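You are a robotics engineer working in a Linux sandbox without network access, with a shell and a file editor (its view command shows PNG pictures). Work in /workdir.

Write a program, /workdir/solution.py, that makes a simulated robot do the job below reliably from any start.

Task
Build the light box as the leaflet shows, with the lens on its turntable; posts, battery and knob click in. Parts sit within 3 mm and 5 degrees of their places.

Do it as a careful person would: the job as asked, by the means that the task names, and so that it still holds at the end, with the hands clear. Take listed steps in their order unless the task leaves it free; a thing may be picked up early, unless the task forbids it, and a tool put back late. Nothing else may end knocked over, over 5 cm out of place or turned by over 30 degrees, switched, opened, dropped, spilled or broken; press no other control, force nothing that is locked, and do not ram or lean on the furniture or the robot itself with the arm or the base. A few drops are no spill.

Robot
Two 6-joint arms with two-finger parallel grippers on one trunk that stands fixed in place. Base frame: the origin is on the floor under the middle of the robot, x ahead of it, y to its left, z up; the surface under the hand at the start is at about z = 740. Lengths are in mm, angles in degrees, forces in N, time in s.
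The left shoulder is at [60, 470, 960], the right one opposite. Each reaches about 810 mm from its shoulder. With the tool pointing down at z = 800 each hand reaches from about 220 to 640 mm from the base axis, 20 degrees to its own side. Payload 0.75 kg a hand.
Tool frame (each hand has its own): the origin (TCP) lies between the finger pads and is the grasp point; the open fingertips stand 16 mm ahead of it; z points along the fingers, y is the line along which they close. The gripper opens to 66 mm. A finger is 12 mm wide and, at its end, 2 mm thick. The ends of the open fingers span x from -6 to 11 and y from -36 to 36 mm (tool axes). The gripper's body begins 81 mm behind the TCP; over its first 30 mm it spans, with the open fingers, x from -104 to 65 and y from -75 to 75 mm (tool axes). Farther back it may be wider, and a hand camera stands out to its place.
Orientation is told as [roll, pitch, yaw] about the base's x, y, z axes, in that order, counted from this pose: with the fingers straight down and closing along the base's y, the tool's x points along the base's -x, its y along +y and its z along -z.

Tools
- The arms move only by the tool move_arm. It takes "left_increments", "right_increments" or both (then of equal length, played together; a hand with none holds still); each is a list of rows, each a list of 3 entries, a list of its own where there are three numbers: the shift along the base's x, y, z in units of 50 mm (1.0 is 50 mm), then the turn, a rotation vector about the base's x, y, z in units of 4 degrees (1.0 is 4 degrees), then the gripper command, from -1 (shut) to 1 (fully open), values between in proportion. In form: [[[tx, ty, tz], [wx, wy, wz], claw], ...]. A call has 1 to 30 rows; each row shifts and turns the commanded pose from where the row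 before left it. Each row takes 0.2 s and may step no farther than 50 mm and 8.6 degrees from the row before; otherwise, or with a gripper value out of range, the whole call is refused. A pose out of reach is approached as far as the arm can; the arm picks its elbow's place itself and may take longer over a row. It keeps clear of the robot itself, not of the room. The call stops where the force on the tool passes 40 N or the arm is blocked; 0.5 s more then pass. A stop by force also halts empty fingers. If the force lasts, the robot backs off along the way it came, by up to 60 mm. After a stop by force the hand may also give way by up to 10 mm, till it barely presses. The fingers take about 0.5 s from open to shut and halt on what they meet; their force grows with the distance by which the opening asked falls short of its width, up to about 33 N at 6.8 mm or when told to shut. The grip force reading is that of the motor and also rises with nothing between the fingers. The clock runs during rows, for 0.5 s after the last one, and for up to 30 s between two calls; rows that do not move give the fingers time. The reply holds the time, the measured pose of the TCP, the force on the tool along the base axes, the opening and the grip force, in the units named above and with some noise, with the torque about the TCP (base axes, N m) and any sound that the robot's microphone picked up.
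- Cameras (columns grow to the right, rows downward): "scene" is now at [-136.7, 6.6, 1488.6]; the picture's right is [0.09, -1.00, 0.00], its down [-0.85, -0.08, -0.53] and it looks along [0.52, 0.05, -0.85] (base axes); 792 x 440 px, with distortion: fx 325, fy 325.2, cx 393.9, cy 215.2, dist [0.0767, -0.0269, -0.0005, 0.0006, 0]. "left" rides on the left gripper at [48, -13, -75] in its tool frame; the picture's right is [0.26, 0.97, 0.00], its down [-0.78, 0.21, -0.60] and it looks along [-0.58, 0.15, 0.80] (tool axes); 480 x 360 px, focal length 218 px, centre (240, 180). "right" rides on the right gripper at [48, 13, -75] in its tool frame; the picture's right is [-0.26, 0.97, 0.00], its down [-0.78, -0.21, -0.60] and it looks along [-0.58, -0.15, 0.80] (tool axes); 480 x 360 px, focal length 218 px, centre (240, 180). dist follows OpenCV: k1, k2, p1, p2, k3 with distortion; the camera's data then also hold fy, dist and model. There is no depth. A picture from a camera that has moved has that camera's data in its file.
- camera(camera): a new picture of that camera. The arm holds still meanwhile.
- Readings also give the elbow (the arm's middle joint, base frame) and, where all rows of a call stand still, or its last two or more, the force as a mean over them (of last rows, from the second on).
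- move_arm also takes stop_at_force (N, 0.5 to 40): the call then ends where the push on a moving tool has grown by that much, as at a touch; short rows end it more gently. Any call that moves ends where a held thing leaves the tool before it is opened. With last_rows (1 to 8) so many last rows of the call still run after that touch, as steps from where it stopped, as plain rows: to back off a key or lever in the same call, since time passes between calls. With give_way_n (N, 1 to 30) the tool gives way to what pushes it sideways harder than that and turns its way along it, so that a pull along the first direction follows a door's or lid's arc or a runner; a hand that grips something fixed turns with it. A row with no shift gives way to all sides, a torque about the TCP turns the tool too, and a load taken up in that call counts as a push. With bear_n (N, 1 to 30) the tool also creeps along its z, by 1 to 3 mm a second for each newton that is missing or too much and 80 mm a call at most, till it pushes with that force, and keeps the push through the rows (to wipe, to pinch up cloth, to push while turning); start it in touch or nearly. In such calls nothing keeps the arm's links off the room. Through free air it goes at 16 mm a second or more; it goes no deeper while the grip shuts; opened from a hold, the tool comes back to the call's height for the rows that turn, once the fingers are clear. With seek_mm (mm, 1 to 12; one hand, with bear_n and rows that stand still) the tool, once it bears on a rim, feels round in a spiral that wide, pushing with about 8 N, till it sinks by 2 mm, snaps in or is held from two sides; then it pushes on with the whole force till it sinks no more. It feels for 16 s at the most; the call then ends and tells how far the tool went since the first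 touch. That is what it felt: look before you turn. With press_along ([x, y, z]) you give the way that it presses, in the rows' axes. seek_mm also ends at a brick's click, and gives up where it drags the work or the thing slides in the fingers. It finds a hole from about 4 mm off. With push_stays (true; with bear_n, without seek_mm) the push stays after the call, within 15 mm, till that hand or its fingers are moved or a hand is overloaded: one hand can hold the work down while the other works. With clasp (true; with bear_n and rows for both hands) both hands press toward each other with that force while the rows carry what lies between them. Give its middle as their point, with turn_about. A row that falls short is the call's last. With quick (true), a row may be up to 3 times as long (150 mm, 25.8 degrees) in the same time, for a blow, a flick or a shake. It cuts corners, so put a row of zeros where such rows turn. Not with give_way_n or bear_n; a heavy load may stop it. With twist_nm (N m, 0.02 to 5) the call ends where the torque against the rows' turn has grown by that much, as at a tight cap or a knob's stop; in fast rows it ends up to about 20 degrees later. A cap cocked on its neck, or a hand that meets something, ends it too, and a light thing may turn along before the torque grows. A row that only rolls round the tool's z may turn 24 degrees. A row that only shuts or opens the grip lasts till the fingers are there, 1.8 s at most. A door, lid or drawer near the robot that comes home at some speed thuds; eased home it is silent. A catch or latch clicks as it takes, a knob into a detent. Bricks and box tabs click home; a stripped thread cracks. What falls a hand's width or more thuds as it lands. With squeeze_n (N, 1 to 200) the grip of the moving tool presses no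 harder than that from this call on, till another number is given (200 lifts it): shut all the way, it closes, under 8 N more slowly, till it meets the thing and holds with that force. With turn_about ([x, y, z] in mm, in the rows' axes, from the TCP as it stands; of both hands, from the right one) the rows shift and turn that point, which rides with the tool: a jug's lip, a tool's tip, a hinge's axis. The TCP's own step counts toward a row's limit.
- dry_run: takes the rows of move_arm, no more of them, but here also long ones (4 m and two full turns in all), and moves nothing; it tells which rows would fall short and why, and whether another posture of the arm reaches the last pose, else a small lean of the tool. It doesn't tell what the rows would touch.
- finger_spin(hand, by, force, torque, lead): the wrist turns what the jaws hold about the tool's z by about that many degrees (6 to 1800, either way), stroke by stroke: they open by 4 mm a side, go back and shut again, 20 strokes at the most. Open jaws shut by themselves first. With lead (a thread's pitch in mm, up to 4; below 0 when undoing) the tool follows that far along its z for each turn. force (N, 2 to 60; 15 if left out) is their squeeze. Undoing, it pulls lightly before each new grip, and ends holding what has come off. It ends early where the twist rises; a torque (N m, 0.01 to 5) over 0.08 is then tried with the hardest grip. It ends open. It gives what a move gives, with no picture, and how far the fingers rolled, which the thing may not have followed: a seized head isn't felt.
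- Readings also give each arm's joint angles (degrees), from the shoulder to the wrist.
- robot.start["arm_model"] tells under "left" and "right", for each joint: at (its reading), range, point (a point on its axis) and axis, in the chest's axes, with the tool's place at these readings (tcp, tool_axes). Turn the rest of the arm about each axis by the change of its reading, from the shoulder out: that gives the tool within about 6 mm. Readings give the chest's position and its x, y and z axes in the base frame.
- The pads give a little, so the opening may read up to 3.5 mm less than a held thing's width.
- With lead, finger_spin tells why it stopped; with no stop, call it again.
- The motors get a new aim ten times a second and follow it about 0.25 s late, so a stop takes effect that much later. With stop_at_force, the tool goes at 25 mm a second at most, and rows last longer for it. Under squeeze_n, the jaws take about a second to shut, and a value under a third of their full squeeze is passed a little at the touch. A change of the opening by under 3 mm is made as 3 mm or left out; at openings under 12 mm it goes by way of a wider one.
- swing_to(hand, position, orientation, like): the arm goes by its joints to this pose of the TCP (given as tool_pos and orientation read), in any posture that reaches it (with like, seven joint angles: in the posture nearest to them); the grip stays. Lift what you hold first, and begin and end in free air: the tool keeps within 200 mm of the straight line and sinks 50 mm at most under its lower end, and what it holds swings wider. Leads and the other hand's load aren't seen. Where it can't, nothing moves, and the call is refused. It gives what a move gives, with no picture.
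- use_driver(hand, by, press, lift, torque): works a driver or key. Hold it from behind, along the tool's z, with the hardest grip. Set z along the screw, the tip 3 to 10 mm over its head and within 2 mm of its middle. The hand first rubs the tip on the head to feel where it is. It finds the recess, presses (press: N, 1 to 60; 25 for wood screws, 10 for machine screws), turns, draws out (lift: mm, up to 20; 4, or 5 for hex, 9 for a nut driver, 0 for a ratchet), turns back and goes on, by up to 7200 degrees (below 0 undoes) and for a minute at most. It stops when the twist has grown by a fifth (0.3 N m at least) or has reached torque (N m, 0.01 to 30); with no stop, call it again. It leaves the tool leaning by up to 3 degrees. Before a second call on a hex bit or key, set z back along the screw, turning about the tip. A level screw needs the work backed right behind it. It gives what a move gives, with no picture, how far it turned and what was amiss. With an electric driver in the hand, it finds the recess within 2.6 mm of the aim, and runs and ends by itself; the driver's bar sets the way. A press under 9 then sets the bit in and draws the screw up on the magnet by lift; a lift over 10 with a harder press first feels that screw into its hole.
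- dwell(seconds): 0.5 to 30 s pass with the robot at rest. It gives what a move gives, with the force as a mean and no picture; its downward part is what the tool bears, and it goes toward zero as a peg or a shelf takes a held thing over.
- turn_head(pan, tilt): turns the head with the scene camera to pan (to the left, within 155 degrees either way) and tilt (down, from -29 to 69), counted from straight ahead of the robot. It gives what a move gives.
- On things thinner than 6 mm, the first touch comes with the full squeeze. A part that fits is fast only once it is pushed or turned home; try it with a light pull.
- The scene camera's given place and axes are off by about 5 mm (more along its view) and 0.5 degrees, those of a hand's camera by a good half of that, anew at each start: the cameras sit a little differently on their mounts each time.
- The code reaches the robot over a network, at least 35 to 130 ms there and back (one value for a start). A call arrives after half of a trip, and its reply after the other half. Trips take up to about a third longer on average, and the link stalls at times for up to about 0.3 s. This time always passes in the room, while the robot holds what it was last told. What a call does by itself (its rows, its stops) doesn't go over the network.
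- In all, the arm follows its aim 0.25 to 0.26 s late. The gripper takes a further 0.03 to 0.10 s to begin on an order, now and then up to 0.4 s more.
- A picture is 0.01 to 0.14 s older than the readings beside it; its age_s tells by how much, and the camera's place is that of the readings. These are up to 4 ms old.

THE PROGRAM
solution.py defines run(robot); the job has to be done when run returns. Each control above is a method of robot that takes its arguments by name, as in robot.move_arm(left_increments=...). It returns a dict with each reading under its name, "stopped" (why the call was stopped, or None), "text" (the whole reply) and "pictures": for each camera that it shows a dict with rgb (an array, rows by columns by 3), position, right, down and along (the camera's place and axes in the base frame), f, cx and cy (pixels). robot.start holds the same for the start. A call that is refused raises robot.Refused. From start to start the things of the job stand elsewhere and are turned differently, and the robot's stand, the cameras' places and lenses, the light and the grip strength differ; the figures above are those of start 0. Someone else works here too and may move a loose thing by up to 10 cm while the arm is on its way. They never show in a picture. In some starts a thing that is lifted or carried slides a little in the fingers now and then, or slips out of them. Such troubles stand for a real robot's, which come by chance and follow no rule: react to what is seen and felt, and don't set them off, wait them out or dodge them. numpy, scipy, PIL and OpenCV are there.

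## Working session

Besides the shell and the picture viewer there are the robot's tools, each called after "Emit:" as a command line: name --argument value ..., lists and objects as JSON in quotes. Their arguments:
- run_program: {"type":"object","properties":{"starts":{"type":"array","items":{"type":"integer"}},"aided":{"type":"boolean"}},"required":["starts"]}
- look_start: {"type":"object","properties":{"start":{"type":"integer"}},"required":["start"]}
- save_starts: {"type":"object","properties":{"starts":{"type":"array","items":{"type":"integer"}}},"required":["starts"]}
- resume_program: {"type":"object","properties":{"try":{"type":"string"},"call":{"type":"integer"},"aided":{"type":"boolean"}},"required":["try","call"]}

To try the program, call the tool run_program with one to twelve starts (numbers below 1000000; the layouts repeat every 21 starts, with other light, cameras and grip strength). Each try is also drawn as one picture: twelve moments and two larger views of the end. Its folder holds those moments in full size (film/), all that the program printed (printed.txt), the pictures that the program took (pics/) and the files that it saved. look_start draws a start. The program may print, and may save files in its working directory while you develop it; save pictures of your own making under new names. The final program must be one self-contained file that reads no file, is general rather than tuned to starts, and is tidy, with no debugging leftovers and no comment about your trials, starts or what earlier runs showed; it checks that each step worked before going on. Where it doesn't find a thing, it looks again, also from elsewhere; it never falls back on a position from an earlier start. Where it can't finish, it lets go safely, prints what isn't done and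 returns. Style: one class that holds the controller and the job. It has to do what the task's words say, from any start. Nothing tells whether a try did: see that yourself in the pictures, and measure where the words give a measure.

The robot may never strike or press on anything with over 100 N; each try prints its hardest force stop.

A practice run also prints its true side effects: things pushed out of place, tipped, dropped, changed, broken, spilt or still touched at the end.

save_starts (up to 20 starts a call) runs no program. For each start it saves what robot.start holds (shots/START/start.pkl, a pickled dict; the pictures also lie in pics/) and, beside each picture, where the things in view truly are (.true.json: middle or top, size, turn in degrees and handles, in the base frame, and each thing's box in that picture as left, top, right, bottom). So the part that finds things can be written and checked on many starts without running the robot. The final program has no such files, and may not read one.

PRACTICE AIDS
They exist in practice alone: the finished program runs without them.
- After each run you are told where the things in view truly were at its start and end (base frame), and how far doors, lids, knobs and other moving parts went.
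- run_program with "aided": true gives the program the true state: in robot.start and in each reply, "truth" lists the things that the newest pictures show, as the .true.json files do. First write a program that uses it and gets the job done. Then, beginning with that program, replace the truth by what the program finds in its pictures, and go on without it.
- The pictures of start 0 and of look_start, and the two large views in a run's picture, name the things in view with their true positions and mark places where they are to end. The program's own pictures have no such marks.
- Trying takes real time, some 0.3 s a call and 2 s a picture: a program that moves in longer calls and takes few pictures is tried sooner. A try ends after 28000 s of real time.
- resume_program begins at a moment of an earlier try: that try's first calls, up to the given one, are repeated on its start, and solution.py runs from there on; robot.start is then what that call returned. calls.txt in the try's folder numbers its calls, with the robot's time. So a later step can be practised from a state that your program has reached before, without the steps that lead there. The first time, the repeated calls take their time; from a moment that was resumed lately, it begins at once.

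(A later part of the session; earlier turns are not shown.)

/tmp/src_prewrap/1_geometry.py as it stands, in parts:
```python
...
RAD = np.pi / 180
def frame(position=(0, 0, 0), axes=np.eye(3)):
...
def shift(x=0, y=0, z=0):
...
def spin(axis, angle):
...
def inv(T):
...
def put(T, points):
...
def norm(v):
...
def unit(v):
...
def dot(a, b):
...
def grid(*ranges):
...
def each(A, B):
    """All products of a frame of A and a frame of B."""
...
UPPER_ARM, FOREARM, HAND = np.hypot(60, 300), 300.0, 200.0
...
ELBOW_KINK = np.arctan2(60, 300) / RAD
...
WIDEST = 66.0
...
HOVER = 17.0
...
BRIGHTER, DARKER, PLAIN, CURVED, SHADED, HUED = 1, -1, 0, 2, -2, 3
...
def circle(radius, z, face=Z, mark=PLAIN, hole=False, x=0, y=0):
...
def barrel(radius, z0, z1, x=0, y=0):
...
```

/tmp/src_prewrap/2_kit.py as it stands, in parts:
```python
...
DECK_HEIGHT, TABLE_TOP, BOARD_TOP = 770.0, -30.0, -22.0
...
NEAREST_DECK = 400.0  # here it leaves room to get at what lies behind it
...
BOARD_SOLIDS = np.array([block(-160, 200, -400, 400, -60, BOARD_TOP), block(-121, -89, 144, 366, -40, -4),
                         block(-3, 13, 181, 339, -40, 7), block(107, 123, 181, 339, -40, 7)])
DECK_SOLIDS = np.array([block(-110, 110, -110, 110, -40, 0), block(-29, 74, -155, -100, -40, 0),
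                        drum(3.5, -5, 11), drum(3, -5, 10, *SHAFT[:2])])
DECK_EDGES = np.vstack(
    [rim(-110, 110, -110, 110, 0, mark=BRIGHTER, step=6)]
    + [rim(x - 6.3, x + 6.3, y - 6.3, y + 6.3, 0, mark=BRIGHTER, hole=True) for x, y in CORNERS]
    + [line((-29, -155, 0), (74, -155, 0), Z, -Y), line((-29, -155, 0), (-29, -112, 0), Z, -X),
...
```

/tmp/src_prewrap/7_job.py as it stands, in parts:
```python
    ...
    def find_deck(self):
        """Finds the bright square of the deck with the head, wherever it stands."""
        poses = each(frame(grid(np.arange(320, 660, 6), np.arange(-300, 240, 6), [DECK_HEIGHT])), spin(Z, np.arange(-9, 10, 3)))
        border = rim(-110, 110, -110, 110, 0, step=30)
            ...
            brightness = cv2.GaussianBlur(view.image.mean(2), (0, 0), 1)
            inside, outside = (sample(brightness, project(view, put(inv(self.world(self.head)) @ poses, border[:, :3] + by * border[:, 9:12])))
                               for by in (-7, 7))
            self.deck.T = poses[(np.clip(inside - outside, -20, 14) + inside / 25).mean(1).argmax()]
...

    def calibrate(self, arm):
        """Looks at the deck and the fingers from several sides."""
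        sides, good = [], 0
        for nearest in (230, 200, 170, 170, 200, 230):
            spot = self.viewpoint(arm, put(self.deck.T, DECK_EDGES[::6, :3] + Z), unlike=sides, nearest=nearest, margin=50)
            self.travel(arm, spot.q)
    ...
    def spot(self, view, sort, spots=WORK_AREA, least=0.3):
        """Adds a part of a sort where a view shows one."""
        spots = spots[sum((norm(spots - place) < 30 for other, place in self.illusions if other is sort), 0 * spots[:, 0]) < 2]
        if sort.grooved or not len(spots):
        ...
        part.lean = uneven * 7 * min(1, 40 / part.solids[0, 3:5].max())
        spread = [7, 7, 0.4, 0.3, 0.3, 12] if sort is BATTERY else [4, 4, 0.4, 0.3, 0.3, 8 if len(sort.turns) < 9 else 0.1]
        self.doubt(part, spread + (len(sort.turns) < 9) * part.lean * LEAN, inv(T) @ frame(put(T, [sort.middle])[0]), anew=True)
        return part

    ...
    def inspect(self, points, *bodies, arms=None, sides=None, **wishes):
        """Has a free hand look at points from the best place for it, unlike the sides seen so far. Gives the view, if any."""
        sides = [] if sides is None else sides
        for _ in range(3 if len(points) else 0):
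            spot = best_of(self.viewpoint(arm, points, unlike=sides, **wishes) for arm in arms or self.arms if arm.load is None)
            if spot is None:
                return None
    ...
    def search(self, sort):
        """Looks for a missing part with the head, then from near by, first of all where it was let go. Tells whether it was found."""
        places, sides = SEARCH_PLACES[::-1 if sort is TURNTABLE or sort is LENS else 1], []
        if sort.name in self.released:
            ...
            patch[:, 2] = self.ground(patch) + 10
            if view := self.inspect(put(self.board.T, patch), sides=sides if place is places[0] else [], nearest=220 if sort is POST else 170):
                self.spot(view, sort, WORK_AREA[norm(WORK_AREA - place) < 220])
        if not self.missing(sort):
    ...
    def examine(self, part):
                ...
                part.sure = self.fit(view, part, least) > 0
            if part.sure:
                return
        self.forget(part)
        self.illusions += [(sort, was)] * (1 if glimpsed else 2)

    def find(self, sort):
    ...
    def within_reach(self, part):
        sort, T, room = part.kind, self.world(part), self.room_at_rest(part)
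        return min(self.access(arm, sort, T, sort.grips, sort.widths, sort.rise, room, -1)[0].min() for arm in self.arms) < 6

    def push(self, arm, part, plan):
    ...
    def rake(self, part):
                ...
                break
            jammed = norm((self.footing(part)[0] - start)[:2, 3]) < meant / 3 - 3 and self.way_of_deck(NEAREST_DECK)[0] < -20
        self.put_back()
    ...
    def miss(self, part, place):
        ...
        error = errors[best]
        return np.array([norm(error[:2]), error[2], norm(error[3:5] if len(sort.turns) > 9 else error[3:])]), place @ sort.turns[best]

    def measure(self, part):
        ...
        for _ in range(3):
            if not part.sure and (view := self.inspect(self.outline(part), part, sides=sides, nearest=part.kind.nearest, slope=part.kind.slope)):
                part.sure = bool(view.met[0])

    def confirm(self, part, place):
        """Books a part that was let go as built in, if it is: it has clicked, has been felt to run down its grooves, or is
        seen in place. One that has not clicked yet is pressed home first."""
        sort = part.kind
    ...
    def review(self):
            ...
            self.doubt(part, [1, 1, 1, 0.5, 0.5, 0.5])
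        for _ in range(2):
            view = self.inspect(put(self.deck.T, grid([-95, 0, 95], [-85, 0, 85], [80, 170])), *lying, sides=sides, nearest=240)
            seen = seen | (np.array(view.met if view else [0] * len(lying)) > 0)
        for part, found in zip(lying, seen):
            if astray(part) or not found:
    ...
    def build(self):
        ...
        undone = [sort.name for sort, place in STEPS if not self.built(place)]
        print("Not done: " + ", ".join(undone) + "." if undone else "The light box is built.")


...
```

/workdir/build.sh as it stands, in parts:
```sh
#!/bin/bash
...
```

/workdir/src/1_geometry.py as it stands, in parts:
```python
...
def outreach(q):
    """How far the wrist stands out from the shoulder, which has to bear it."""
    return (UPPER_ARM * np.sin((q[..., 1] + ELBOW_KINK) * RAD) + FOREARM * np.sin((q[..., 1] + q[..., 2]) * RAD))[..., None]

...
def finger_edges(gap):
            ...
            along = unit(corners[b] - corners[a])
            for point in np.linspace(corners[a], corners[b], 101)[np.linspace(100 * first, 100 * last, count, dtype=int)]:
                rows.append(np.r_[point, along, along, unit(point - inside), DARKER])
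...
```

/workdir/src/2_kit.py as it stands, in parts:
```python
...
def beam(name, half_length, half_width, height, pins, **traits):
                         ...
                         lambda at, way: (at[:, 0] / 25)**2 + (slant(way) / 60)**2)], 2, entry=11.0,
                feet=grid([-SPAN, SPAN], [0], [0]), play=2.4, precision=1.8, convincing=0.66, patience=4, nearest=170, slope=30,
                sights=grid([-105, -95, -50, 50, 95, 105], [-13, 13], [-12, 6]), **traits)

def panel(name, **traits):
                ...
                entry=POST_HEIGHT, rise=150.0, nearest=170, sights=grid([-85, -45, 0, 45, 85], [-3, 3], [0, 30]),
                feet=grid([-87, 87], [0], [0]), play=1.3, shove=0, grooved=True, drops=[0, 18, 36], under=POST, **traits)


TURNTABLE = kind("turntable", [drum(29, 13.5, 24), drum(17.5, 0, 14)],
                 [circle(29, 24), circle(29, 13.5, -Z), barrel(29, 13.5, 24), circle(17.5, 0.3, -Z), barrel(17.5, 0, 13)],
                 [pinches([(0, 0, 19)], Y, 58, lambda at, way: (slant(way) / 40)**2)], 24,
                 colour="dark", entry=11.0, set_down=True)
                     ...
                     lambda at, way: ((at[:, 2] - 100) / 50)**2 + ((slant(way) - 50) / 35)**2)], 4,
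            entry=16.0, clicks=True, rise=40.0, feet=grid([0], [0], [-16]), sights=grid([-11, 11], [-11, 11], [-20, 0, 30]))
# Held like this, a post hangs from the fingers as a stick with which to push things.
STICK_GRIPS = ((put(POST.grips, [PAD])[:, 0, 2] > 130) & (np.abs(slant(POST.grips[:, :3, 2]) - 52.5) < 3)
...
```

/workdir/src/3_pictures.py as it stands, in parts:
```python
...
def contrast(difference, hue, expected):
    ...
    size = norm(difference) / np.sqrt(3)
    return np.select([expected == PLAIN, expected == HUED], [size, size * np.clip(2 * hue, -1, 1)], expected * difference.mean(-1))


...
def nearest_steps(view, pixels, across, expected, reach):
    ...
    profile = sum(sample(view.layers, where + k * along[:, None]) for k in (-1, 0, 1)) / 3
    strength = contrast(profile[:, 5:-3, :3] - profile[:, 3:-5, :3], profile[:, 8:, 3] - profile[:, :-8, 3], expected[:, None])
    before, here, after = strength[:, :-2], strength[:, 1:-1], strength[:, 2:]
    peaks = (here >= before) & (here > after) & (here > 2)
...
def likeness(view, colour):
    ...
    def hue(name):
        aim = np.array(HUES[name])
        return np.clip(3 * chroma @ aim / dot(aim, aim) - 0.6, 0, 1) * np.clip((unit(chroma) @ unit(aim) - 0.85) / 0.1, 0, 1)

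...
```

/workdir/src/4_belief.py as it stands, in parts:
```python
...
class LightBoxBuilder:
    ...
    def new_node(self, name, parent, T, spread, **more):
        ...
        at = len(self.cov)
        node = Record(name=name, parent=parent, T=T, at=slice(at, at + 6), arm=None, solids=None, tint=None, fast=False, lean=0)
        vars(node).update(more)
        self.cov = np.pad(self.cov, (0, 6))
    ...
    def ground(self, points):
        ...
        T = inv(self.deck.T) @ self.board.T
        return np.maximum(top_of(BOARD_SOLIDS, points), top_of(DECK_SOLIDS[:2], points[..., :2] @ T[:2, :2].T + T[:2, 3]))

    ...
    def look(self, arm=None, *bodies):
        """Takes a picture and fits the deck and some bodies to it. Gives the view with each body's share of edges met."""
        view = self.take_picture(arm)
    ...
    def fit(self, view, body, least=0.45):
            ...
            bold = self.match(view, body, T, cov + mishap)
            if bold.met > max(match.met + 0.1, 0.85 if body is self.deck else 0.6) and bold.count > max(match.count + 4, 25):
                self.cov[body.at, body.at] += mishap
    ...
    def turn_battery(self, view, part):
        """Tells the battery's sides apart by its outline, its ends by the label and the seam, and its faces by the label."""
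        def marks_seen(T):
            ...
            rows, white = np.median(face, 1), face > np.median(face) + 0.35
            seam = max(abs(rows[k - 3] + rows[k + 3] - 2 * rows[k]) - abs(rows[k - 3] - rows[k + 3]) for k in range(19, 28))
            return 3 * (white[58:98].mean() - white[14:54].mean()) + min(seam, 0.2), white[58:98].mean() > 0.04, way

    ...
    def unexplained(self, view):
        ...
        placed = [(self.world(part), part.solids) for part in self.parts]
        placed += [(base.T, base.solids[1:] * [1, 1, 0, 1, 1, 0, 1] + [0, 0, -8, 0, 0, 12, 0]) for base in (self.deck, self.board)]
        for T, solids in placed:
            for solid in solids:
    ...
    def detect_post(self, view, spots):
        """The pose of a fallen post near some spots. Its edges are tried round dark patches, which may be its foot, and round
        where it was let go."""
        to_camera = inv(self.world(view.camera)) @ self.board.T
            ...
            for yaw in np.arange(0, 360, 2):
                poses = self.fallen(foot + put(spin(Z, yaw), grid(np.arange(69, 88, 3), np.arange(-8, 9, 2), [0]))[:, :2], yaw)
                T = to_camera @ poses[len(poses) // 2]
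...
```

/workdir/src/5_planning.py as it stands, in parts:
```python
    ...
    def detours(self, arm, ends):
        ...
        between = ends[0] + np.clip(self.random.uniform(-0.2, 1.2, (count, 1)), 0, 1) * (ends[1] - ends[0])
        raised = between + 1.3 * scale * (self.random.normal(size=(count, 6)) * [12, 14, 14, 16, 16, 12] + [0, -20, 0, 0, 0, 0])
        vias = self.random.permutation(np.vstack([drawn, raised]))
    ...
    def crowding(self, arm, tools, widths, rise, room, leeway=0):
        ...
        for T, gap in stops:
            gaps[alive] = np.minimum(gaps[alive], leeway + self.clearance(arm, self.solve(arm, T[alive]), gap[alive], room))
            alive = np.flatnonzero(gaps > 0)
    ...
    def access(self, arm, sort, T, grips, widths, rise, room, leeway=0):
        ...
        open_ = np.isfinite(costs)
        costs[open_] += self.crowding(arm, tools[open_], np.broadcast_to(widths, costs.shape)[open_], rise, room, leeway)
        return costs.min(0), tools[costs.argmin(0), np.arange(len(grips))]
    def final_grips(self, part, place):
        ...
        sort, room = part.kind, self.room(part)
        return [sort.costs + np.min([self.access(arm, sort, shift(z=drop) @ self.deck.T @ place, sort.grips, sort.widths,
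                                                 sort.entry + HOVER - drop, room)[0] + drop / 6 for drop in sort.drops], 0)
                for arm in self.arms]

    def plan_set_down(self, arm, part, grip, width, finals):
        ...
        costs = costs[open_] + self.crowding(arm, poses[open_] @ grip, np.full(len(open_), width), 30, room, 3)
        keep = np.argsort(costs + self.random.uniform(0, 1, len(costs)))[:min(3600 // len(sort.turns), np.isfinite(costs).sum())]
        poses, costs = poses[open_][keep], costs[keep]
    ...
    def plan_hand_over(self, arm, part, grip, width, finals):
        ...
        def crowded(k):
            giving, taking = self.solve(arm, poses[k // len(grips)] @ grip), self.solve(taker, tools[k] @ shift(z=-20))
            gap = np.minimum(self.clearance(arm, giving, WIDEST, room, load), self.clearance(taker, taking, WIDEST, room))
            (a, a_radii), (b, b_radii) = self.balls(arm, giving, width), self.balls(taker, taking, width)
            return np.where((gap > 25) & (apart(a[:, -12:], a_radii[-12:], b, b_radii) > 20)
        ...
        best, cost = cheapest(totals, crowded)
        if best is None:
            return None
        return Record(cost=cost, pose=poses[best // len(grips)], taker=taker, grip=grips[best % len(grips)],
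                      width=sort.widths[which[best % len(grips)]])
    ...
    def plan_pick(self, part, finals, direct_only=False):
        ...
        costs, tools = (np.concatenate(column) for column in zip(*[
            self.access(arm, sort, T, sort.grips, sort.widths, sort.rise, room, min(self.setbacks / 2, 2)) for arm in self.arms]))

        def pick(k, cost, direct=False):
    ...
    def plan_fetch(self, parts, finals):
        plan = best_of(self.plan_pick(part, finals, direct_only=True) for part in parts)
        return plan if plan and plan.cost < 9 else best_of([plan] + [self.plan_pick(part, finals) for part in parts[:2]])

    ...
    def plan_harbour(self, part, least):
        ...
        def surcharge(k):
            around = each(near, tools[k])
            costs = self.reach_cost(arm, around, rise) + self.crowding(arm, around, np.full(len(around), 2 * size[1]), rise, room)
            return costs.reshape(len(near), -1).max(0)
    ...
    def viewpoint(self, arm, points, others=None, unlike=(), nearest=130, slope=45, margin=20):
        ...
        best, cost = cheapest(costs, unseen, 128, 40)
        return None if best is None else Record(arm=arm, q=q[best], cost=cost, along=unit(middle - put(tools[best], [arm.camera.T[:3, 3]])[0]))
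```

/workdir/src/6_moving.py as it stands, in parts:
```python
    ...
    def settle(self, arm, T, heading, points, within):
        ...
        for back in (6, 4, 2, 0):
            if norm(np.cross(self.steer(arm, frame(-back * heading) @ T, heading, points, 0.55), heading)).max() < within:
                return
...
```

```bash
cd /workdir/dev; python3 - <<'E'
from ed import sub
sub(1,
("    return (UPPER_ARM * np.sin((q[..., 1] + ELBOW_KINK) * RAD) + FOREARM * np.sin((q[..., 1] + q[..., 2]) * RAD))[..., None]",
 "    upper, lower = q[..., 1] + ELBOW_KINK, q[..., 1] + q[..., 2]\n    return (UPPER_ARM * np.sin(upper * RAD) + FOREARM * np.sin(lower * RAD))[..., None]"),
("            for point in np.linspace(corners[a], corners[b], 101)[np.linspace(100 * first, 100 * last, count, dtype=int)]:",
 "            percents = np.linspace(100 * first, 100 * last, count, dtype=int)\n            for point in np.linspace(corners[a], corners[b], 101)[percents]:"))
sub(2,
("""play=2.4, precision=1.8, convincing=0.66, patience=4, nearest=170, slope=30,
                sights=""", """play=2.4, precision=1.8, convincing=0.66, patience=4,
                nearest=170, slope=30, sights="""),
("""feet=grid([-87, 87], [0], [0]), play=1.3, shove=0, grooved=True, drops=[0, 18, 36], under=POST, **traits)""",
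 """feet=grid([-87, 87], [0], [0]), play=1.3, shove=0, grooved=True, drops=[0, 18, 36], under=POST,
                **traits)"""),
("""barrel(29, 13.5, 24), circle(17.5, 0.3, -Z), barrel(17.5, 0, 13)],""",
 """barrel(29, 13.5, 24),
                  circle(17.5, 0.3, -Z), barrel(17.5, 0, 13)],"""),
("""rise=40.0, feet=grid([0], [0], [-16]), sights=""", """rise=40.0, feet=grid([0], [0], [-16]),
            sights="""))
sub(3,
("    return np.select([expected == PLAIN, expected == HUED], [size, size * np.clip(2 * hue, -1, 1)], expected * difference.mean(-1))",
 "    return np.select([expected == PLAIN, expected == HUED], [size, size * np.clip(2 * hue, -1, 1)],\n                     expected * difference.mean(-1))"),
("    strength = contrast(profile[:, 5:-3, :3] - profile[:, 3:-5, :3], profile[:, 8:, 3] - profile[:, :-8, 3], expected[:, None])",
 "    strength = contrast(profile[:, 5:-3, :3] - profile[:, 3:-5, :3], profile[:, 8:, 3] - profile[:, :-8, 3],\n                        expected[:, None])"),
("        return np.clip(3 * chroma @ aim / dot(aim, aim) - 0.6, 0, 1) * np.clip((unit(chroma) @ unit(aim) - 0.85) / 0.1, 0, 1)",
 "        vivid = np.clip(3 * chroma @ aim / dot(aim, aim) - 0.6, 0, 1)\n        return vivid * np.clip((unit(chroma) @ unit(aim) - 0.85) / 0.1, 0, 1)"))
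sub(4,
("at=slice(at, at + 6), arm=None, solids=None, tint=None, fast=False, lean=0)", "at=slice(at, at + 6),\n                      arm=None, solids=None, tint=None, fast=False, lean=0)"),
("        return np.maximum(top_of(BOARD_SOLIDS, points), top_of(DECK_SOLIDS[:2], points[..., :2] @ T[:2, :2].T + T[:2, 3]))",
 "        on_deck = points[..., :2] @ T[:2, :2].T + T[:2, 3]\n        return np.maximum(top_of(BOARD_SOLIDS, points), top_of(DECK_SOLIDS[:2], on_deck))"),
("Takes a picture and fits the deck and some bodies to it. Gives the view with each body's share of edges met.", "Takes a picture and fits the deck and some bodies to it. The view tells each body's share of edges met."),
("            if bold.met > max(match.met + 0.1, 0.85 if body is self.deck else 0.6) and bold.count > max(match.count + 4, 25):",
 "            needed = max(match.met + 0.1, 0.85 if body is self.deck else 0.6)\n            if bold.met > needed and bold.count > max(match.count + 4, 25):"),
("Tells the battery's sides apart by its outline, its ends by the label and the seam, and its faces by the label.", "Tells the battery's sides apart by its outline, its ends by label and seam, and its faces by the label."),
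("abs(rows[k - 3] - rows[k + 3]) for k in range(19, 28))", "abs(rows[k - 3] - rows[k + 3])\n                       for k in range(19, 28))"),
("[0, 0, -8, 0, 0, 12, 0]) for base in (self.deck, self.board)]", "[0, 0, -8, 0, 0, 12, 0])\n                   for base in (self.deck, self.board)]"),
("""Its edges are tried round dark patches, which may be its foot, and round
        where it was let go.""", """Its edges are tried round dark patches, which may be its
        foot, and round where it was let go."""),
("                poses = self.fallen(foot + put(spin(Z, yaw), grid(np.arange(69, 88, 3), np.arange(-8, 9, 2), [0]))[:, :2], yaw)",
 "                offsets = put(spin(Z, yaw), grid(np.arange(69, 88, 3), np.arange(-8, 9, 2), [0]))\n                poses = self.fallen(foot + offsets[:, :2], yaw)"))
sub(5,
("        raised = between + 1.3 * scale * (self.random.normal(size=(count, 6)) * [12, 14, 14, 16, 16, 12] + [0, -20, 0, 0, 0, 0])",
 "        scatter = self.random.normal(size=(count, 6)) * [12, 14, 14, 16, 16, 12]\n        raised = between + 1.3 * scale * (scatter + [0, -20, 0, 0, 0, 0])"),
("            gaps[alive] = np.minimum(gaps[alive], leeway + self.clearance(arm, self.solve(arm, T[alive]), gap[alive], room))",
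 "            q = self.solve(arm, T[alive])\n            gaps[alive] = np.minimum(gaps[alive], leeway + self.clearance(arm, q, gap[alive], room))"),
("        costs[open_] += self.crowding(arm, tools[open_], np.broadcast_to(widths, costs.shape)[open_], rise, room, leeway)",
 "        widths = np.broadcast_to(widths, costs.shape)\n        costs[open_] += self.crowding(arm, tools[open_], widths[open_], rise, room, leeway)"),
("""        return [sort.costs + np.min([self.access(arm, sort, shift(z=drop) @ self.deck.T @ place, sort.grips, sort.widths,
                                                 sort.entry + HOVER - drop, room)[0] + drop / 6 for drop in sort.drops], 0)
                for arm in self.arms]
""", """
        def costs(arm, drop):
            T, rise = shift(z=drop) @ self.deck.T @ place, sort.entry + HOVER - drop
            return self.access(arm, sort, T, sort.grips, sort.widths, rise, room)[0] + drop / 6

        return [sort.costs + np.min([costs(arm, drop) for drop in sort.drops], 0) for arm in self.arms]
"""),
("        keep = np.argsort(costs + self.random.uniform(0, 1, len(costs)))[:min(3600 // len(sort.turns), np.isfinite(costs).sum())]",
 "        count = min(3600 // len(sort.turns), np.isfinite(costs).sum())\n        keep = np.argsort(costs + self.random.uniform(0, 1, len(costs)))[:count]"),
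("            gap = np.minimum(self.clearance(arm, giving, WIDEST, room, load), self.clearance(taker, taking, WIDEST, room))",
 "            gap = np.minimum(self.clearance(arm, giving, WIDEST, room, load),\n                             self.clearance(taker, taking, WIDEST, room))"),
("sort.rise, room, min(self.setbacks / 2, 2)) for arm in self.arms]))", "sort.rise, room, min(self.setbacks / 2, 2))\n            for arm in self.arms]))"),
("        return plan if plan and plan.cost < 9 else best_of([plan] + [self.plan_pick(part, finals) for part in parts[:2]])",
 "        if plan and plan.cost < 9:\n            return plan\n        return best_of([plan] + [self.plan_pick(part, finals) for part in parts[:2]])"),
("            costs = self.reach_cost(arm, around, rise) + self.crowding(arm, around, np.full(len(around), 2 * size[1]), rise, room)",
 "            widths = np.full(len(around), 2 * size[1])\n            costs = self.reach_cost(arm, around, rise) + self.crowding(arm, around, widths, rise, room)"),
("        return None if best is None else Record(arm=arm, q=q[best], cost=cost, along=unit(middle - put(tools[best], [arm.camera.T[:3, 3]])[0]))",
 "        if best is None:\n            return None\n        return Record(arm=arm, q=q[best], cost=cost, along=unit(middle - put(tools[best], [arm.camera.T[:3, 3]])[0]))"))
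sub(6,
("            if norm(np.cross(self.steer(arm, frame(-back * heading) @ T, heading, points, 0.55), heading)).max() < within:",
 "            misses = self.steer(arm, frame(-back * heading) @ T, heading, points, 0.55)\n            if norm(np.cross(misses, heading)).max() < within:"))
sub(7,
("        poses = each(frame(grid(np.arange(320, 660, 6), np.arange(-300, 240, 6), [DECK_HEIGHT])), spin(Z, np.arange(-9, 10, 3)))",
 "        middles = grid(np.arange(320, 660, 6), np.arange(-300, 240, 6), [DECK_HEIGHT])\n        poses = each(frame(middles), spin(Z, np.arange(-9, 10, 3)))"),
("""            inside, outside = (sample(brightness, project(view, put(inv(self.world(self.head)) @ poses, border[:, :3] + by * border[:, 9:12])))
""", """            to_camera = inv(self.world(self.head)) @ poses
            inside, outside = (sample(brightness, project(view, put(to_camera, border[:, :3] + by * border[:, 9:12])))
"""),
("""        sides, good = [], 0
""", """        sides, good = [], 0
"""),
("            spot = self.viewpoint(arm, put(self.deck.T, DECK_EDGES[::6, :3] + Z), unlike=sides, nearest=nearest, margin=50)",
 "            points = put(self.deck.T, DECK_EDGES[::6, :3] + Z)\n            spot = self.viewpoint(arm, points, unlike=sides, nearest=nearest, margin=50)"),
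("        spots = spots[sum((norm(spots - place) < 30 for other, place in self.illusions if other is sort), 0 * spots[:, 0]) < 2]",
 "        letdowns = sum((norm(spots - place) < 30 for other, place in self.illusions if other is sort), 0 * spots[:, 0])\n        spots = spots[letdowns < 2]"),
("""        spread = [7, 7, 0.4, 0.3, 0.3, 12] if sort is BATTERY else [4, 4, 0.4, 0.3, 0.3, 8 if len(sort.turns) < 9 else 0.1]
        self.doubt(part, spread + (len(sort.turns) < 9) * part.lean * LEAN, inv(T) @ frame(put(T, [sort.middle])[0]), anew=True)
""", """        angular = len(sort.turns) < 9
        spread = [7, 7, 0.4, 0.3, 0.3, 12] if sort is BATTERY else [4, 4, 0.4, 0.3, 0.3, 8 if angular else 0.1]
        self.doubt(part, spread + angular * part.lean * LEAN, inv(T) @ frame(put(T, [sort.middle])[0]), anew=True)
"""),
("Has a free hand look at points from the best place for it, unlike the sides seen so far. Gives the view, if any.", "Has a free hand look at points from its best place, unlike the sides seen so far. Gives the view, if any."),
("            spot = best_of(self.viewpoint(arm, points, unlike=sides, **wishes) for arm in arms or self.arms if arm.load is None)",
 "            spot = best_of(self.viewpoint(arm, points, unlike=sides, **wishes)\n                           for arm in arms or self.arms if arm.load is None)"),
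("Looks for a missing part with the head, then from near by, first of all where it was let go. Tells whether it was found.",
 "Looks for a missing part with the head, then from near by, first of all where it was let go. Tells whether\n        it was found."),
("            if view := self.inspect(put(self.board.T, patch), sides=sides if place is places[0] else [], nearest=220 if sort is POST else 170):",
 "            if view := self.inspect(put(self.board.T, patch), sides=sides if place is places[0] else [],\n                                    nearest=220 if sort is POST else 170):"),
("sort.rise, room, -1)[0].min() for arm in self.arms) < 6", "sort.rise, room, -1)[0].min()\n                   for arm in self.arms) < 6"),
("            jammed = norm((self.footing(part)[0] - start)[:2, 3]) < meant / 3 - 3 and self.way_of_deck(NEAREST_DECK)[0] < -20",
 "            moved = norm((self.footing(part)[0] - start)[:2, 3])\n            jammed = moved < meant / 3 - 3 and self.way_of_deck(NEAREST_DECK)[0] < -20"),
("        return np.array([norm(error[:2]), error[2], norm(error[3:5] if len(sort.turns) > 9 else error[3:])]), place @ sort.turns[best]",
 "        turned = norm(error[3:5] if len(sort.turns) > 9 else error[3:])\n        return np.array([norm(error[:2]), error[2], turned]), place @ sort.turns[best]"),
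("""            if not part.sure and (view := self.inspect(self.outline(part), part, sides=sides, nearest=part.kind.nearest, slope=part.kind.slope)):
                part.sure = bool(view.met[0])
""", """            if part.sure:
                return
            view = self.inspect(self.outline(part), part, sides=sides, nearest=part.kind.nearest, slope=part.kind.slope)
            part.sure = bool(view and view.met[0])
"""),
("""has been felt to run down its grooves, or is
        seen in place.""", """has been felt to run down its grooves,
        or is seen in place."""),
("""        for _ in range(2):
            view = self.inspect(put(self.deck.T, grid([-95, 0, 95], [-85, 0, 85], [80, 170])), *lying, sides=sides, nearest=240)
""", """        for _ in range(2):
            points = put(self.deck.T, grid([-95, 0, 95], [-85, 0, 85], [80, 170]))
            view = self.inspect(points, *lying, sides=sides, nearest=240)
"""),
("""        print("Not done: " + ", ".join(undone) + "." if undone else "The light box is built.")
""", """        print("Not done: " + ", ".join(undone) + "." if undone else "The light box is built.")
""")
)
E
cd /workdir; awk 'length>120 {print FILENAME":"FNR": "length}' src/*.py; ./build.sh; sed -n 205,560p src/7_job.py
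```

```text
2360 solution.py
            self.let_go(arm)
            raise RuntimeError(f"the fingers did not close on the {part.name}")
        part.sure = True

    def grasp(self, arm, part, grip, width):
        self.close_on(arm, part, grip, width)
        about = self.world(arm.tool) @ frame(PAD)
        seat = untwist(inv(about) @ self.world(part) @ grip @ frame(PAD)) * [1, 0, 1, 0, 1, 0]
        part.parent, part.T = arm.tool, frame(PAD) @ twist(seat) @ frame(-PAD) @ inv(grip)
        self.hang(part, arm.tool, [1.2, 0.3, 1.2, 0.6, 2, 0.6], about)
        arm.load = part

    def let_go(self, arm):
        """Opens a hand and draws it back along its fingers."""
        self.ease(arm)
        self.set_gap(arm, opening(arm.width))
        arm.load = None
        with suppress(RuntimeError):  # at the joints' limits the next route leads out
            self.slide(arm, self.aimed(arm) @ shift(z=-STAND_OFF), leeway=15)

    def put_down(self, arm, base, spread):
        part = arm.load
        self.hang(part, base, spread, frame(self.world(part)[:3, 3]))
        self.released[part.name] = put(inv(self.board.T) @ self.world(part), [part.kind.middle])[0, :2]
        self.let_go(arm)

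    def abandon(self, arm):
        """Opens a hand whose load sticks or has slipped out. The part will be looked for where it was taken from."""
        part = arm.load
        self.put_down(arm, self.board, FIXED)
        part.T, part.sure, part.lean = part.origin, False, 8
        self.doubt(part, [3, 3, 3, 2, 2, 4], anew=True)

    def check_load(self, arm, *watchers):
        """Measures how the load sits in the fingers. Tells whether it was seen."""
        part = arm.load
        if not self.holds(arm):
            raise RuntimeError(f"the {part.name} has slipped out")
        self.doubt(part, SLIDE, inv(part.T) @ frame(PAD))
        return any([self.look(watcher, part).met[0] for watcher in watchers or [arm]])

    def pick(self, plan):
        arm, part = plan.arm, plan.part
        part.origin = inv(self.board.T) @ self.world(part)
        self.grasp(arm, part, plan.grip, plan.width)
        start = self.world(arm.tool)
        with suppress(InterruptedError, RuntimeError):
            self.rise(arm, part.kind.rise)
        if (self.world(arm.tool) - start)[2, 3] < part.kind.rise - 15:
            self.abandon(arm)
            raise RuntimeError(f"the {part.name} did not come up")
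        self.check_load(arm)

    def hand_over(self, arm, plan):
        part = arm.load
        self.travel(arm, self.solve(arm, plan.pose @ inv(part.T)))
        self.check_load(arm)
        self.grasp(plan.taker, part, plan.grip, plan.width)
        self.let_go(arm)
        self.check_load(plan.taker)

    def set_down(self, arm, pose):
        def tool(height):
            return shift(z=height) @ pose @ inv(part.T)

        part = arm.load
        self.make_way(arm, [tool(30), tool(0), tool(0) @ shift(z=-STAND_OFF)])
        self.travel(arm, self.solve(arm, tool(max(30, part.kind.rise))))
        self.check_load(arm)
        self.slide(arm, tool(8))
        self.slide(arm, tool(-1.5), trust=0)
        self.put_down(arm, self.board, [2, 2, 1, 2, 2, 3])
        part.sure = bool(self.look(arm, part).met[0])

    def change_grip(self, arm, finals):
        part = arm.load
        plan = self.plan_change(arm, part, inv(part.T), arm.width, finals)
        plan = plan or self.plan_hand_over(arm, part, inv(part.T), arm.width, [part.kind.costs] * 2)
        if plan is None:
            raise RuntimeError(f"no way to take the {part.name} as it must be held")
        if plan.taker:
            self.hand_over(arm, plan)
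        else:
            self.set_down(arm, plan.pose)

    # ------------------------------------------------------------ pushing far parts nearer

    def within_reach(self, part):
        sort, T, room = part.kind, self.world(part), self.room_at_rest(part)
        return min(self.access(arm, sort, T, sort.grips, sort.widths, sort.rise, room, -1)[0].min()
                   for arm in self.arms) < 6

    def push(self, arm, part, plan):
        """One stroke with the post that a hand holds."""
        def tool(pose, height):
            return shift(z=height) @ self.world(part) @ pose @ inv(stick.T)

        stick = arm.load
        tools = [tool(pose, height) for pose in (plan.start, plan.end) for height in (0, STICK_LIFT)]
        self.make_way(arm, tools)
        self.travel(arm, self.solve(arm, tools[1]))
        self.check_load(arm)
        self.inspect(np.vstack([self.outline(part)[:30], put(self.world(stick), POST.sights)]), part, stick,
                     arms=[self.other(arm)], others=self.sweep(arm, tools), nearest=170)
        self.slide(arm, tool(plan.start, 20), 0.8)
        self.slide(arm, tool(plan.start, 0), 0.5)
        part.sure = False
        self.slide(arm, tool(plan.end, 0), 0, 8)
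        self.slide(arm, tool(plan.end @ frame(5 * unit((inv(plan.end) @ plan.start)[:3, 3])), STICK_LIFT), leeway=15)
        part.T = part.T @ plan.outcome

    def rake(self, part):
        """Pushes a part that no hand can take to where one can. A post serves as a stick and goes back to its rack."""
        sort = part.kind
        self.find(POST)
        plan = best_of(self.plan_rake(arm, part) for arm in self.arms)
        if plan is None:
            part.sure = False
            self.draw_deck(NEAREST_DECK)
            raise RuntimeError(f"the {sort.name} is out of reach")
        arm = plan.arm
        self.pick(plan.fetch)
        if not plan.fetch.direct:
            self.change_grip(plan.fetch.arm, plan.finals)
        jammed = False
        for _ in range(16):
            plan = None if jammed else self.plan_push(arm, part)
            if plan is None:
                break
            start = self.footing(part)[0]
            self.push(arm, part, plan)
            meant = norm((self.footing(part)[0] - start)[:2, 3])
            self.examine(part)
            if not self.loose(sort):  # the other hand can't see there
                self.parts, self.illusions = self.parts + [part], []
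                break
            part = self.loose(sort)[0]
            if self.within_reach(part):
                break
            moved = norm((self.footing(part)[0] - start)[:2, 3])
            jammed = moved < meant / 3 - 3 and self.way_of_deck(NEAREST_DECK)[0] < -20
        self.put_back()
        if jammed:
            part.sure = False
            self.draw_deck(NEAREST_DECK)

    # ------------------------------------------------------------ sliding the deck

    def shove(self, arm, way, force):
        """Goes along a way with a force. Gives how far the hand got on the level."""
        start = self.world(arm.tool)
        with suppress(InterruptedError):
            self.follow(arm, self.straight(arm, frame(way) @ self.aimed(arm)), 0, force)
        arm.aim = arm.read
        return (self.world(arm.tool) - start)[:3, 3] * [1, 1, 0]

    def way_of_deck(self, x):
        """How far the deck may still be drawn toward a nearer place."""
        draw = np.clip(self.board.T[0, 3] - x, 0, LONGEST_DRAW)
        return (self.board.T - self.deck.T)[:3, 3] * [1, 1, 0] - (draw if draw > 60 else min(draw, LEFT_MOVED - 6)) * X

    def draw_deck(self, x):
        """Draws the deck toward a nearer place by the turntable, which sits on its pin."""
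        def way():
            return self.way_of_deck(x)

        if way()[0] > -20:
            return
        part = self.built(STEPS[0][1])
        tools = each(self.world(part) @ TURNTABLE.turns, TURNTABLE.grips)
        plan = self.plan_stroke(tools, np.resize(TURNTABLE.costs, len(tools)), 58, way(), self.room(part))
        if plan is None:
            raise RuntimeError("no hand can draw the deck")
        arm, force = plan.arm, 10
        self.make_way(arm, [plan.tool, frame(way()) @ plan.tool])
        self.close_on(arm, part, inv(self.world(part)) @ plan.tool, 58)
        try:
            for _ in range(8):
                before = way()
                if before[0] > -12:
                    break
                gone = self.shove(arm, before * min(0.7, 25 / norm(before)), force * unit(before) - 4 * Z)
                self.deck.T = frame(gone) @ self.deck.T
                self.doubt(self.deck, [3, 3, 0.1, 0.02, 0.02, 1 + norm(gone) / 15])
                self.look(arm)
                force += 1.5 * (norm(before - way()) < 4)
        finally:
            self.let_go(arm)
        self.look(arm, part)

    def deck_is_back(self):
        moved = (inv(self.board.T) @ self.deck.T)[:2, 3]
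        return norm(moved) < LEFT_MOVED or moved[0] > -25

    def return_deck(self):
        """Slides the deck back toward its first place with a fingertip, a little harder each time. It swings toward the
        end of its near side that is pushed, so the end away from the racks is preferred."""
        for force in range(11, 22):
            if self.deck_is_back():
                return
            way, ahead = np.sign(untwist(inv(self.board.T) @ self.deck.T)[5] - 10), self.deck.T[:3, 0]
            choices = grid([-23 * way, -35 * way], np.arange(30, 61, 7.5), np.arange(-90, 91, 30))
            tools = self.deck.T @ shift(-120, 70 * way, -10) @ pointing(*choices.T) @ frame(-TIP)
            plan = self.plan_stroke(tools, np.zeros(len(tools)), 0, 24 * ahead, self.room(), [self.arms[int(way < 0)]])
            if plan is None:
                break
            self.bring_tips(plan, 0, self.deck)
            self.slide(plan.arm, plan.tool, 0.5)
            gone = max(self.shove(plan.arm, 24 * ahead, force * ahead) @ ahead - 8, 0)
            self.deck.T = self.deck.T @ twist(gone * np.array([0.75, 0.3 * way, 0, 0, 0, -0.28 * way]))
            self.doubt(self.deck, [2 + gone / 6, 2 + gone / 4, 0.1, 0.02, 0.02, 1 + gone / 10])
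            self.ease(plan.arm)
            self.slide(plan.arm, frame(25 * Z - 20 * ahead) @ self.aimed(plan.arm), leeway=15)
            self.find_deck_again()
        raise RuntimeError("the deck does not slide back")

    def find_deck_again(self):
        sides = []
        for _ in range(4):
            view = self.inspect(put(self.deck.T, grid([-112, -60, 0], [-112, 0, 112], [2])), sides=sides, nearest=220)
            if view and view.deck_met > 0.8:
                return

    def bring_tips(self, plan, gap, body):
        """Brings the fingertips over the place of a planned touch on a body, and corrects the plan by a look."""
        relative = inv(self.world(body)) @ plan.tool
        self.make_way(plan.arm, [plan.tool, shift(z=30) @ plan.tool])
        self.set_gap(plan.arm, gap)
        self.travel(plan.arm, self.solve(plan.arm, shift(z=20) @ plan.tool))
        self.look(plan.arm, *[body] * (body is not self.deck))
        plan.tool = self.world(body) @ relative
        self.slide(plan.arm, shift(z=13) @ plan.tool)

    # ------------------------------------------------------------ building in

    def watch(self, arm, tools, sides):
        """Has the other hand look at where a load is about to go in. Tells whether it was seen."""
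        part = arm.load
        under = [other for other in self.parts if other.kind is part.kind.under and other.place is not None]
        view = self.inspect(put(self.world(part), part.kind.sights), *under, part, arms=[self.other(arm)], sides=sides,
                            others=self.sweep(arm, tools), nearest=part.kind.nearest, slope=part.kind.slope)
        if view and not view.met[-1]:
            self.cov[part.at, part.at] += self.mishap(part) / 9
        return bool(view and view.met[-1])

    def stand_off(self, part, place):
        """How far each foot of a load is from where it belongs, in the axes of its place."""
        return put(inv(self.deck.T @ place) @ self.world(part), part.kind.feet) - part.kind.feet

    def height(self, part, place):
        return self.stand_off(part, place)[:, 2].max()

    def line_up(self, arm, place, tool, watch):
        """Brings a hovering load square and close over its place."""
        part, sort = arm.load, arm.load.kind
        self.slide(arm, tool(sort.entry + 13))
        if not self.look(self.other(arm), part).met[0]:
            watch()
        for _ in range(3):
            if norm(np.ptp(self.stand_off(part, place)[:, :2], axis=0)) < 0.7 * sort.play:
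                break
            self.slide(arm, tool(sort.entry + HOVER))
            self.slide(arm, tool(sort.entry + 13))
        self.settle(arm, tool(sort.entry + 3), -Z, put(part.T, sort.feet), 0.6 * sort.play)

    def lower(self, arm, place, tool, home, drop):
        """Takes a load down into its place, pushing where it sticks. Tells whether it got in."""
        part, sort, force = arm.load, arm.load.kind, 0
        for _ in range(24):
            before = self.height(part, place)
            if before < drop + (4 if sort.clicks or sort.grooved else 2):
                return True
            goal = max(before - np.clip(abs(sort.entry - 1.5 - before), 6, 40), drop - 1)
            if force:
                self.bear_down(arm, tool(before), force)
            else:
                self.steer(arm, tool(goal), -Z, put(part.T, sort.feet))
            if len(sort.feet) > 1 and sort.entry - 8 < before < sort.entry + 3:
                self.check_load(arm, self.other(arm))
            gone = before - self.height(part, place)
            force = 0 if gone > (1.2 if force else 0.35 * (before - goal)) else force + 6
            if force > (12 if before < sort.entry - 6 else sort.shove):
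                return before < np.clip(sort.entry - 6, 4, 70 if home else 10)
        return False

    def seat(self, arm, place, tool, home, watch):
        """Gives a lowered load the last push. Tells whether it is safe to let go."""
        part, sort = arm.load, arm.load.kind
        if sort.clicks and home:
            self.press(arm, tool(1), (14, 22, 29))
        elif not sort.grooved and (1.2 if sort.entry else -9) < self.height(part, place) < 4:
            self.steer(arm, tool(-2), -Z, put(part.T, sort.feet))
        if self.clicked or sort.grooved:
            return True
        self.ease(arm)
        seen = self.check_load(arm, self.other(arm)) or watch() or len(sort.feet) == 1
        aside = np.abs(self.stand_off(part, place)[:, :2]).max()
        return seen and aside < sort.play + 3 * (sort.entry > 0) and self.height(part, place) < max(sort.entry - 5, 3)

    def press(self, arm, tool, forces):
        """Pushes down, harder each time, till there is a click."""
        for force in forces:
            if self.clicked or self.bear_down(arm, tool, force) or self.world(arm.tool)[2, 3] < tool[2, 3] - 7:
                break
        self.doubt(self.deck, [0.7, 0.7, 0.01, 0.01, 0.01, 0.2])

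    def press_top(self, part):
        """Presses a part home with the fingertips; they stand on both sides of a post's pin."""
        gap, top = (10 if part.kind is POST else 0), 2 * part.kind.middle
        plan = self.plan_touch(put(self.world(part), [top])[0] + 14 * Z, gap, -14 * Z, -Z)
        plan.tool = shift(z=-14) @ plan.tool
        self.bring_tips(plan, gap, part)
        self.settle(plan.arm, shift(z=3) @ plan.tool, -Z, [TIP], 1.2)
        self.steer(plan.arm, plan.tool, -Z, [TIP])
        self.press(plan.arm, plan.tool, (14, 26, 34, 40, 48))
        self.ease(plan.arm)
        self.rise(plan.arm, 30)

    def insert(self, arm, place, grip, home, drop):
        """Lowers a load into a place, which is its home or else its rack, and lets go within a drop of the bottom."""
        part, sort, watcher = arm.load, arm.load.kind, self.other(arm)
        turn = min(sort.turns, key=lambda turn: norm(untwist(inv(self.deck.T @ place @ turn @ inv(part.T)) @ grip)))

        def tool(height):
            return shift(z=height) @ self.deck.T @ place @ turn @ inv(part.T)

        def watch():
            return self.watch(arm, tools, sides)

        hover = sort.entry + HOVER
        tools = [tool(hover), tool(hover / 2), tool(drop), tool(drop) @ shift(z=-STAND_OFF)]
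        self.make_way(arm, tools)
        self.travel(arm, self.solve(arm, tool(hover)))
        self.check_load(arm)
        self.clicked, sides = False, [unit(self.world(part)[:3, 3] - self.world(arm.camera)[:3, 3])]
        for attempt in range(10 if sort.grooved else 5):
            for views in range(3):
                if self.uncertainty(part) > sort.play / 3 or views == attempt % 2 == 0:
                    watch()
            self.line_up(arm, place @ turn, tool, watch)
            with suppress(InterruptedError):
                if self.lower(arm, place @ turn, tool, home, drop) and self.seat(arm, place @ turn, tool, home, watch):
                    break
            if self.clicked:
                break
            self.ease(arm)
            self.rise(arm, hover - 2 - self.stand_off(part, place @ turn)[:, 2].min())
            self.doubt(self.deck, [0.7, 0.7, 0.01, 0.01, 0.01, 0.15])
            self.check_load(arm, arm, watcher)
        else:
            raise RuntimeError(f"the {sort.name} does not go in")
        self.put_down(arm, self.deck if home else self.board, [1.2, 1.2, 1.5, 0.8, 0.8, 1])
        if not home:
            part.T, part.fast = part.origin, True
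        elif sort.entry:
            part.T = place @ turn
```

```bash
cd /workdir/dev; python3 - <<'E'
from ed import sub
sub(7,("""        undone = [sort.name for sort, place in STEPS if not self.built(place)]
        print("Not done: " + ", ".join(undone) + "." if undone else "The light box is built.")
""","""        undone = [f"fitting the {sort.name}" for sort, place in STEPS if not self.built(place)]
        undone += ["sliding the deck back"] * (not self.deck_is_back())
        print("Not done: " + ", ".join(undone) + "." if undone else "The light box is built.")
"""))
E
cat all.sh; grep -n 'def look' -A14 sim.py | head -50; grep -n 'deck_met' *.py ../src/*.py; nproc; cd ..; ./build.sh; grep -n "def __init__" -A32 src/4_belief.py
```

```text
#!/bin/bash
# all.sh [layouts]: mock on two cores
export OMP_NUM_THREADS=1 OPENBLAS_NUM_THREADS=1; L=(${@:-$(seq 0 20)}); h=$(( (${#L[@]}+1)/2 ))
python3 sim.py ${L[@]:0:h} > /tmp/a.txt 2>&1 & python3 sim.py ${L[@]:h} > /tmp/b.txt 2>&1; wait
cat /tmp/a.txt /tmp/b.txt | sed -E 's/## TROUBLE//g; s/The light box is built/OK/; s/## GAVE UP step/XX/g' | cut -c1-${W:-260}
../src/4_belief.py:186:        view.deck_met = self.fit(view, self.deck, 0.55)
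../src/7_job.py:425:            if view and view.deck_met > 0.8:
2
2361 solution.py
51:    def __init__(self, robot):
52-        self.robot = robot
53-        self.random = np.random.default_rng(0)
54-        self.nodes, self.cov = [], np.zeros((0, 0))
55-        self.arms = [self.new_arm("left", -1), self.new_arm("right", 1)]
56-        self.neck = self.new_node("neck", None, frame(), FIXED)
57-        self.head = self.new_node("scene", self.neck, frame(), [5, 5, 8, 0.6, 0.6, 0.6])
58-        self.deck = self.new_node("deck", None, frame(), FIXED, edges=DECK_EDGES, solids=DECK_SOLIDS)
59-        self.board = self.new_node("board", None, frame(), FIXED, solids=BOARD_SOLIDS)
60-        self.parts, self.illusions, self.released = [], [], {}
61-        self.clicked, self.setbacks = False, 0
62-        for sort, T in RACKED:
63-            part = self.new_part(sort, T, [1, 0.7, 0.7, 0.7, 0.7, 2 if sort is POST else 0.5])
64-            part.sure = part.fast = part.racked = True
65-        self.take_readings(robot.start)
66-        for arm in self.arms:
67-            self.rest(arm)
68-
69-    # ------------------------------------------------------------ what is where
70-
71-    def new_node(self, name, parent, T, spread, **more):
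72-        """A frame that hangs on another one and takes six numbers of the filter's state."""
73-        at = len(self.cov)
74-        node = Record(name=name, parent=parent, T=T, at=slice(at, at + 6),
75-                      arm=None, solids=None, tint=None, fast=False, lean=0)
76-        vars(node).update(more)
77-        self.cov = np.pad(self.cov, (0, 6))
78-        self.nodes.append(node)
79-        self.doubt(node, spread)
80-        return node
81-
82-    def new_arm(self, name, side):
83-        arm = Record(name=name, side=side, offset=np.zeros(6), claw=1.0, load=None, width=0.0, hand=hand_balls(side))
```

```bash
cd /workdir/dev; time OMP_NUM_THREADS=1 W=210 timeout 500 ./all.sh 0 7 10 9 14 20
```

```text
0 t792 calls374 pics140 cpu26 |0 1r |1 0r |2 2r |3 R 1*l 8S 4r |4 1r |5 1l |6 1l |7 1l |8 6l18 |9 7Hr |10 1l |11 7r |12 2r |13 3r |14 2r  OK.
7 t966 calls446 pics161 cpu31 |0 2r |1~~~ 1r |2 R 1**l 8S 2r |3 14S 4r |4 1r |5 1l |6 1l |7 1l |8 10l18 |9 7Hr |10 1l |11 10Hl |12 2r |13 8r |14 2r~~  OK.
10 t923 calls427 pics154 cpu32 |0 1r |1~~~ 0r |2 R 1*l 8S 2r |3 3r |4 1r |5 1l |6 1l |7 1l |8 10Hr |9 6Hr |10 2l |11 7r |12 2r |13 4r |14 2r~~  OK.
9 t957 calls448 pics160 cpu33 |0 1r |1~~ 0r |2 R 1*l 7S 2r |3 R 1*l 8S 4r |4 1r |5 1l |6 1l |7 1l |8 8Hr |9 7Hr |10 1l |11 7r |12 2r |13 2r |14 2r  OK.
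14 t1004 calls462 pics168 cpu35 |0 1r |1~~~ 0r |2 R 1***l 5r |3 R 1**l 6r |4 1r |5 1l |6 1l |7 1l |8 10l18 |9 7Hr |10 1l |11 10Hl |12 2r |13 8r |14 2r~~  OK.
20 t729 calls343 pics131 cpu25 |0 1r |1~~ 0r |2 3r |3 3r |4 1r |5 1r |6 1r |7 1l |8 8r18 |9 7Hr |10 8l18 |11 2r |12 3r |13 2r |14 2r  OK.
real	1m33.928s
user	2m52.853s
sys	0m9.280s
```

```bash
cd /workdir; ./build.sh; rm -rf /tmp/src_030; cp -r src /tmp/src_030; cp solution.py /tmp/solution_030.py; grep -c 'devlog\|STOP_AT\|open(' solution.py
```

```text
2361 solution.py
0
```

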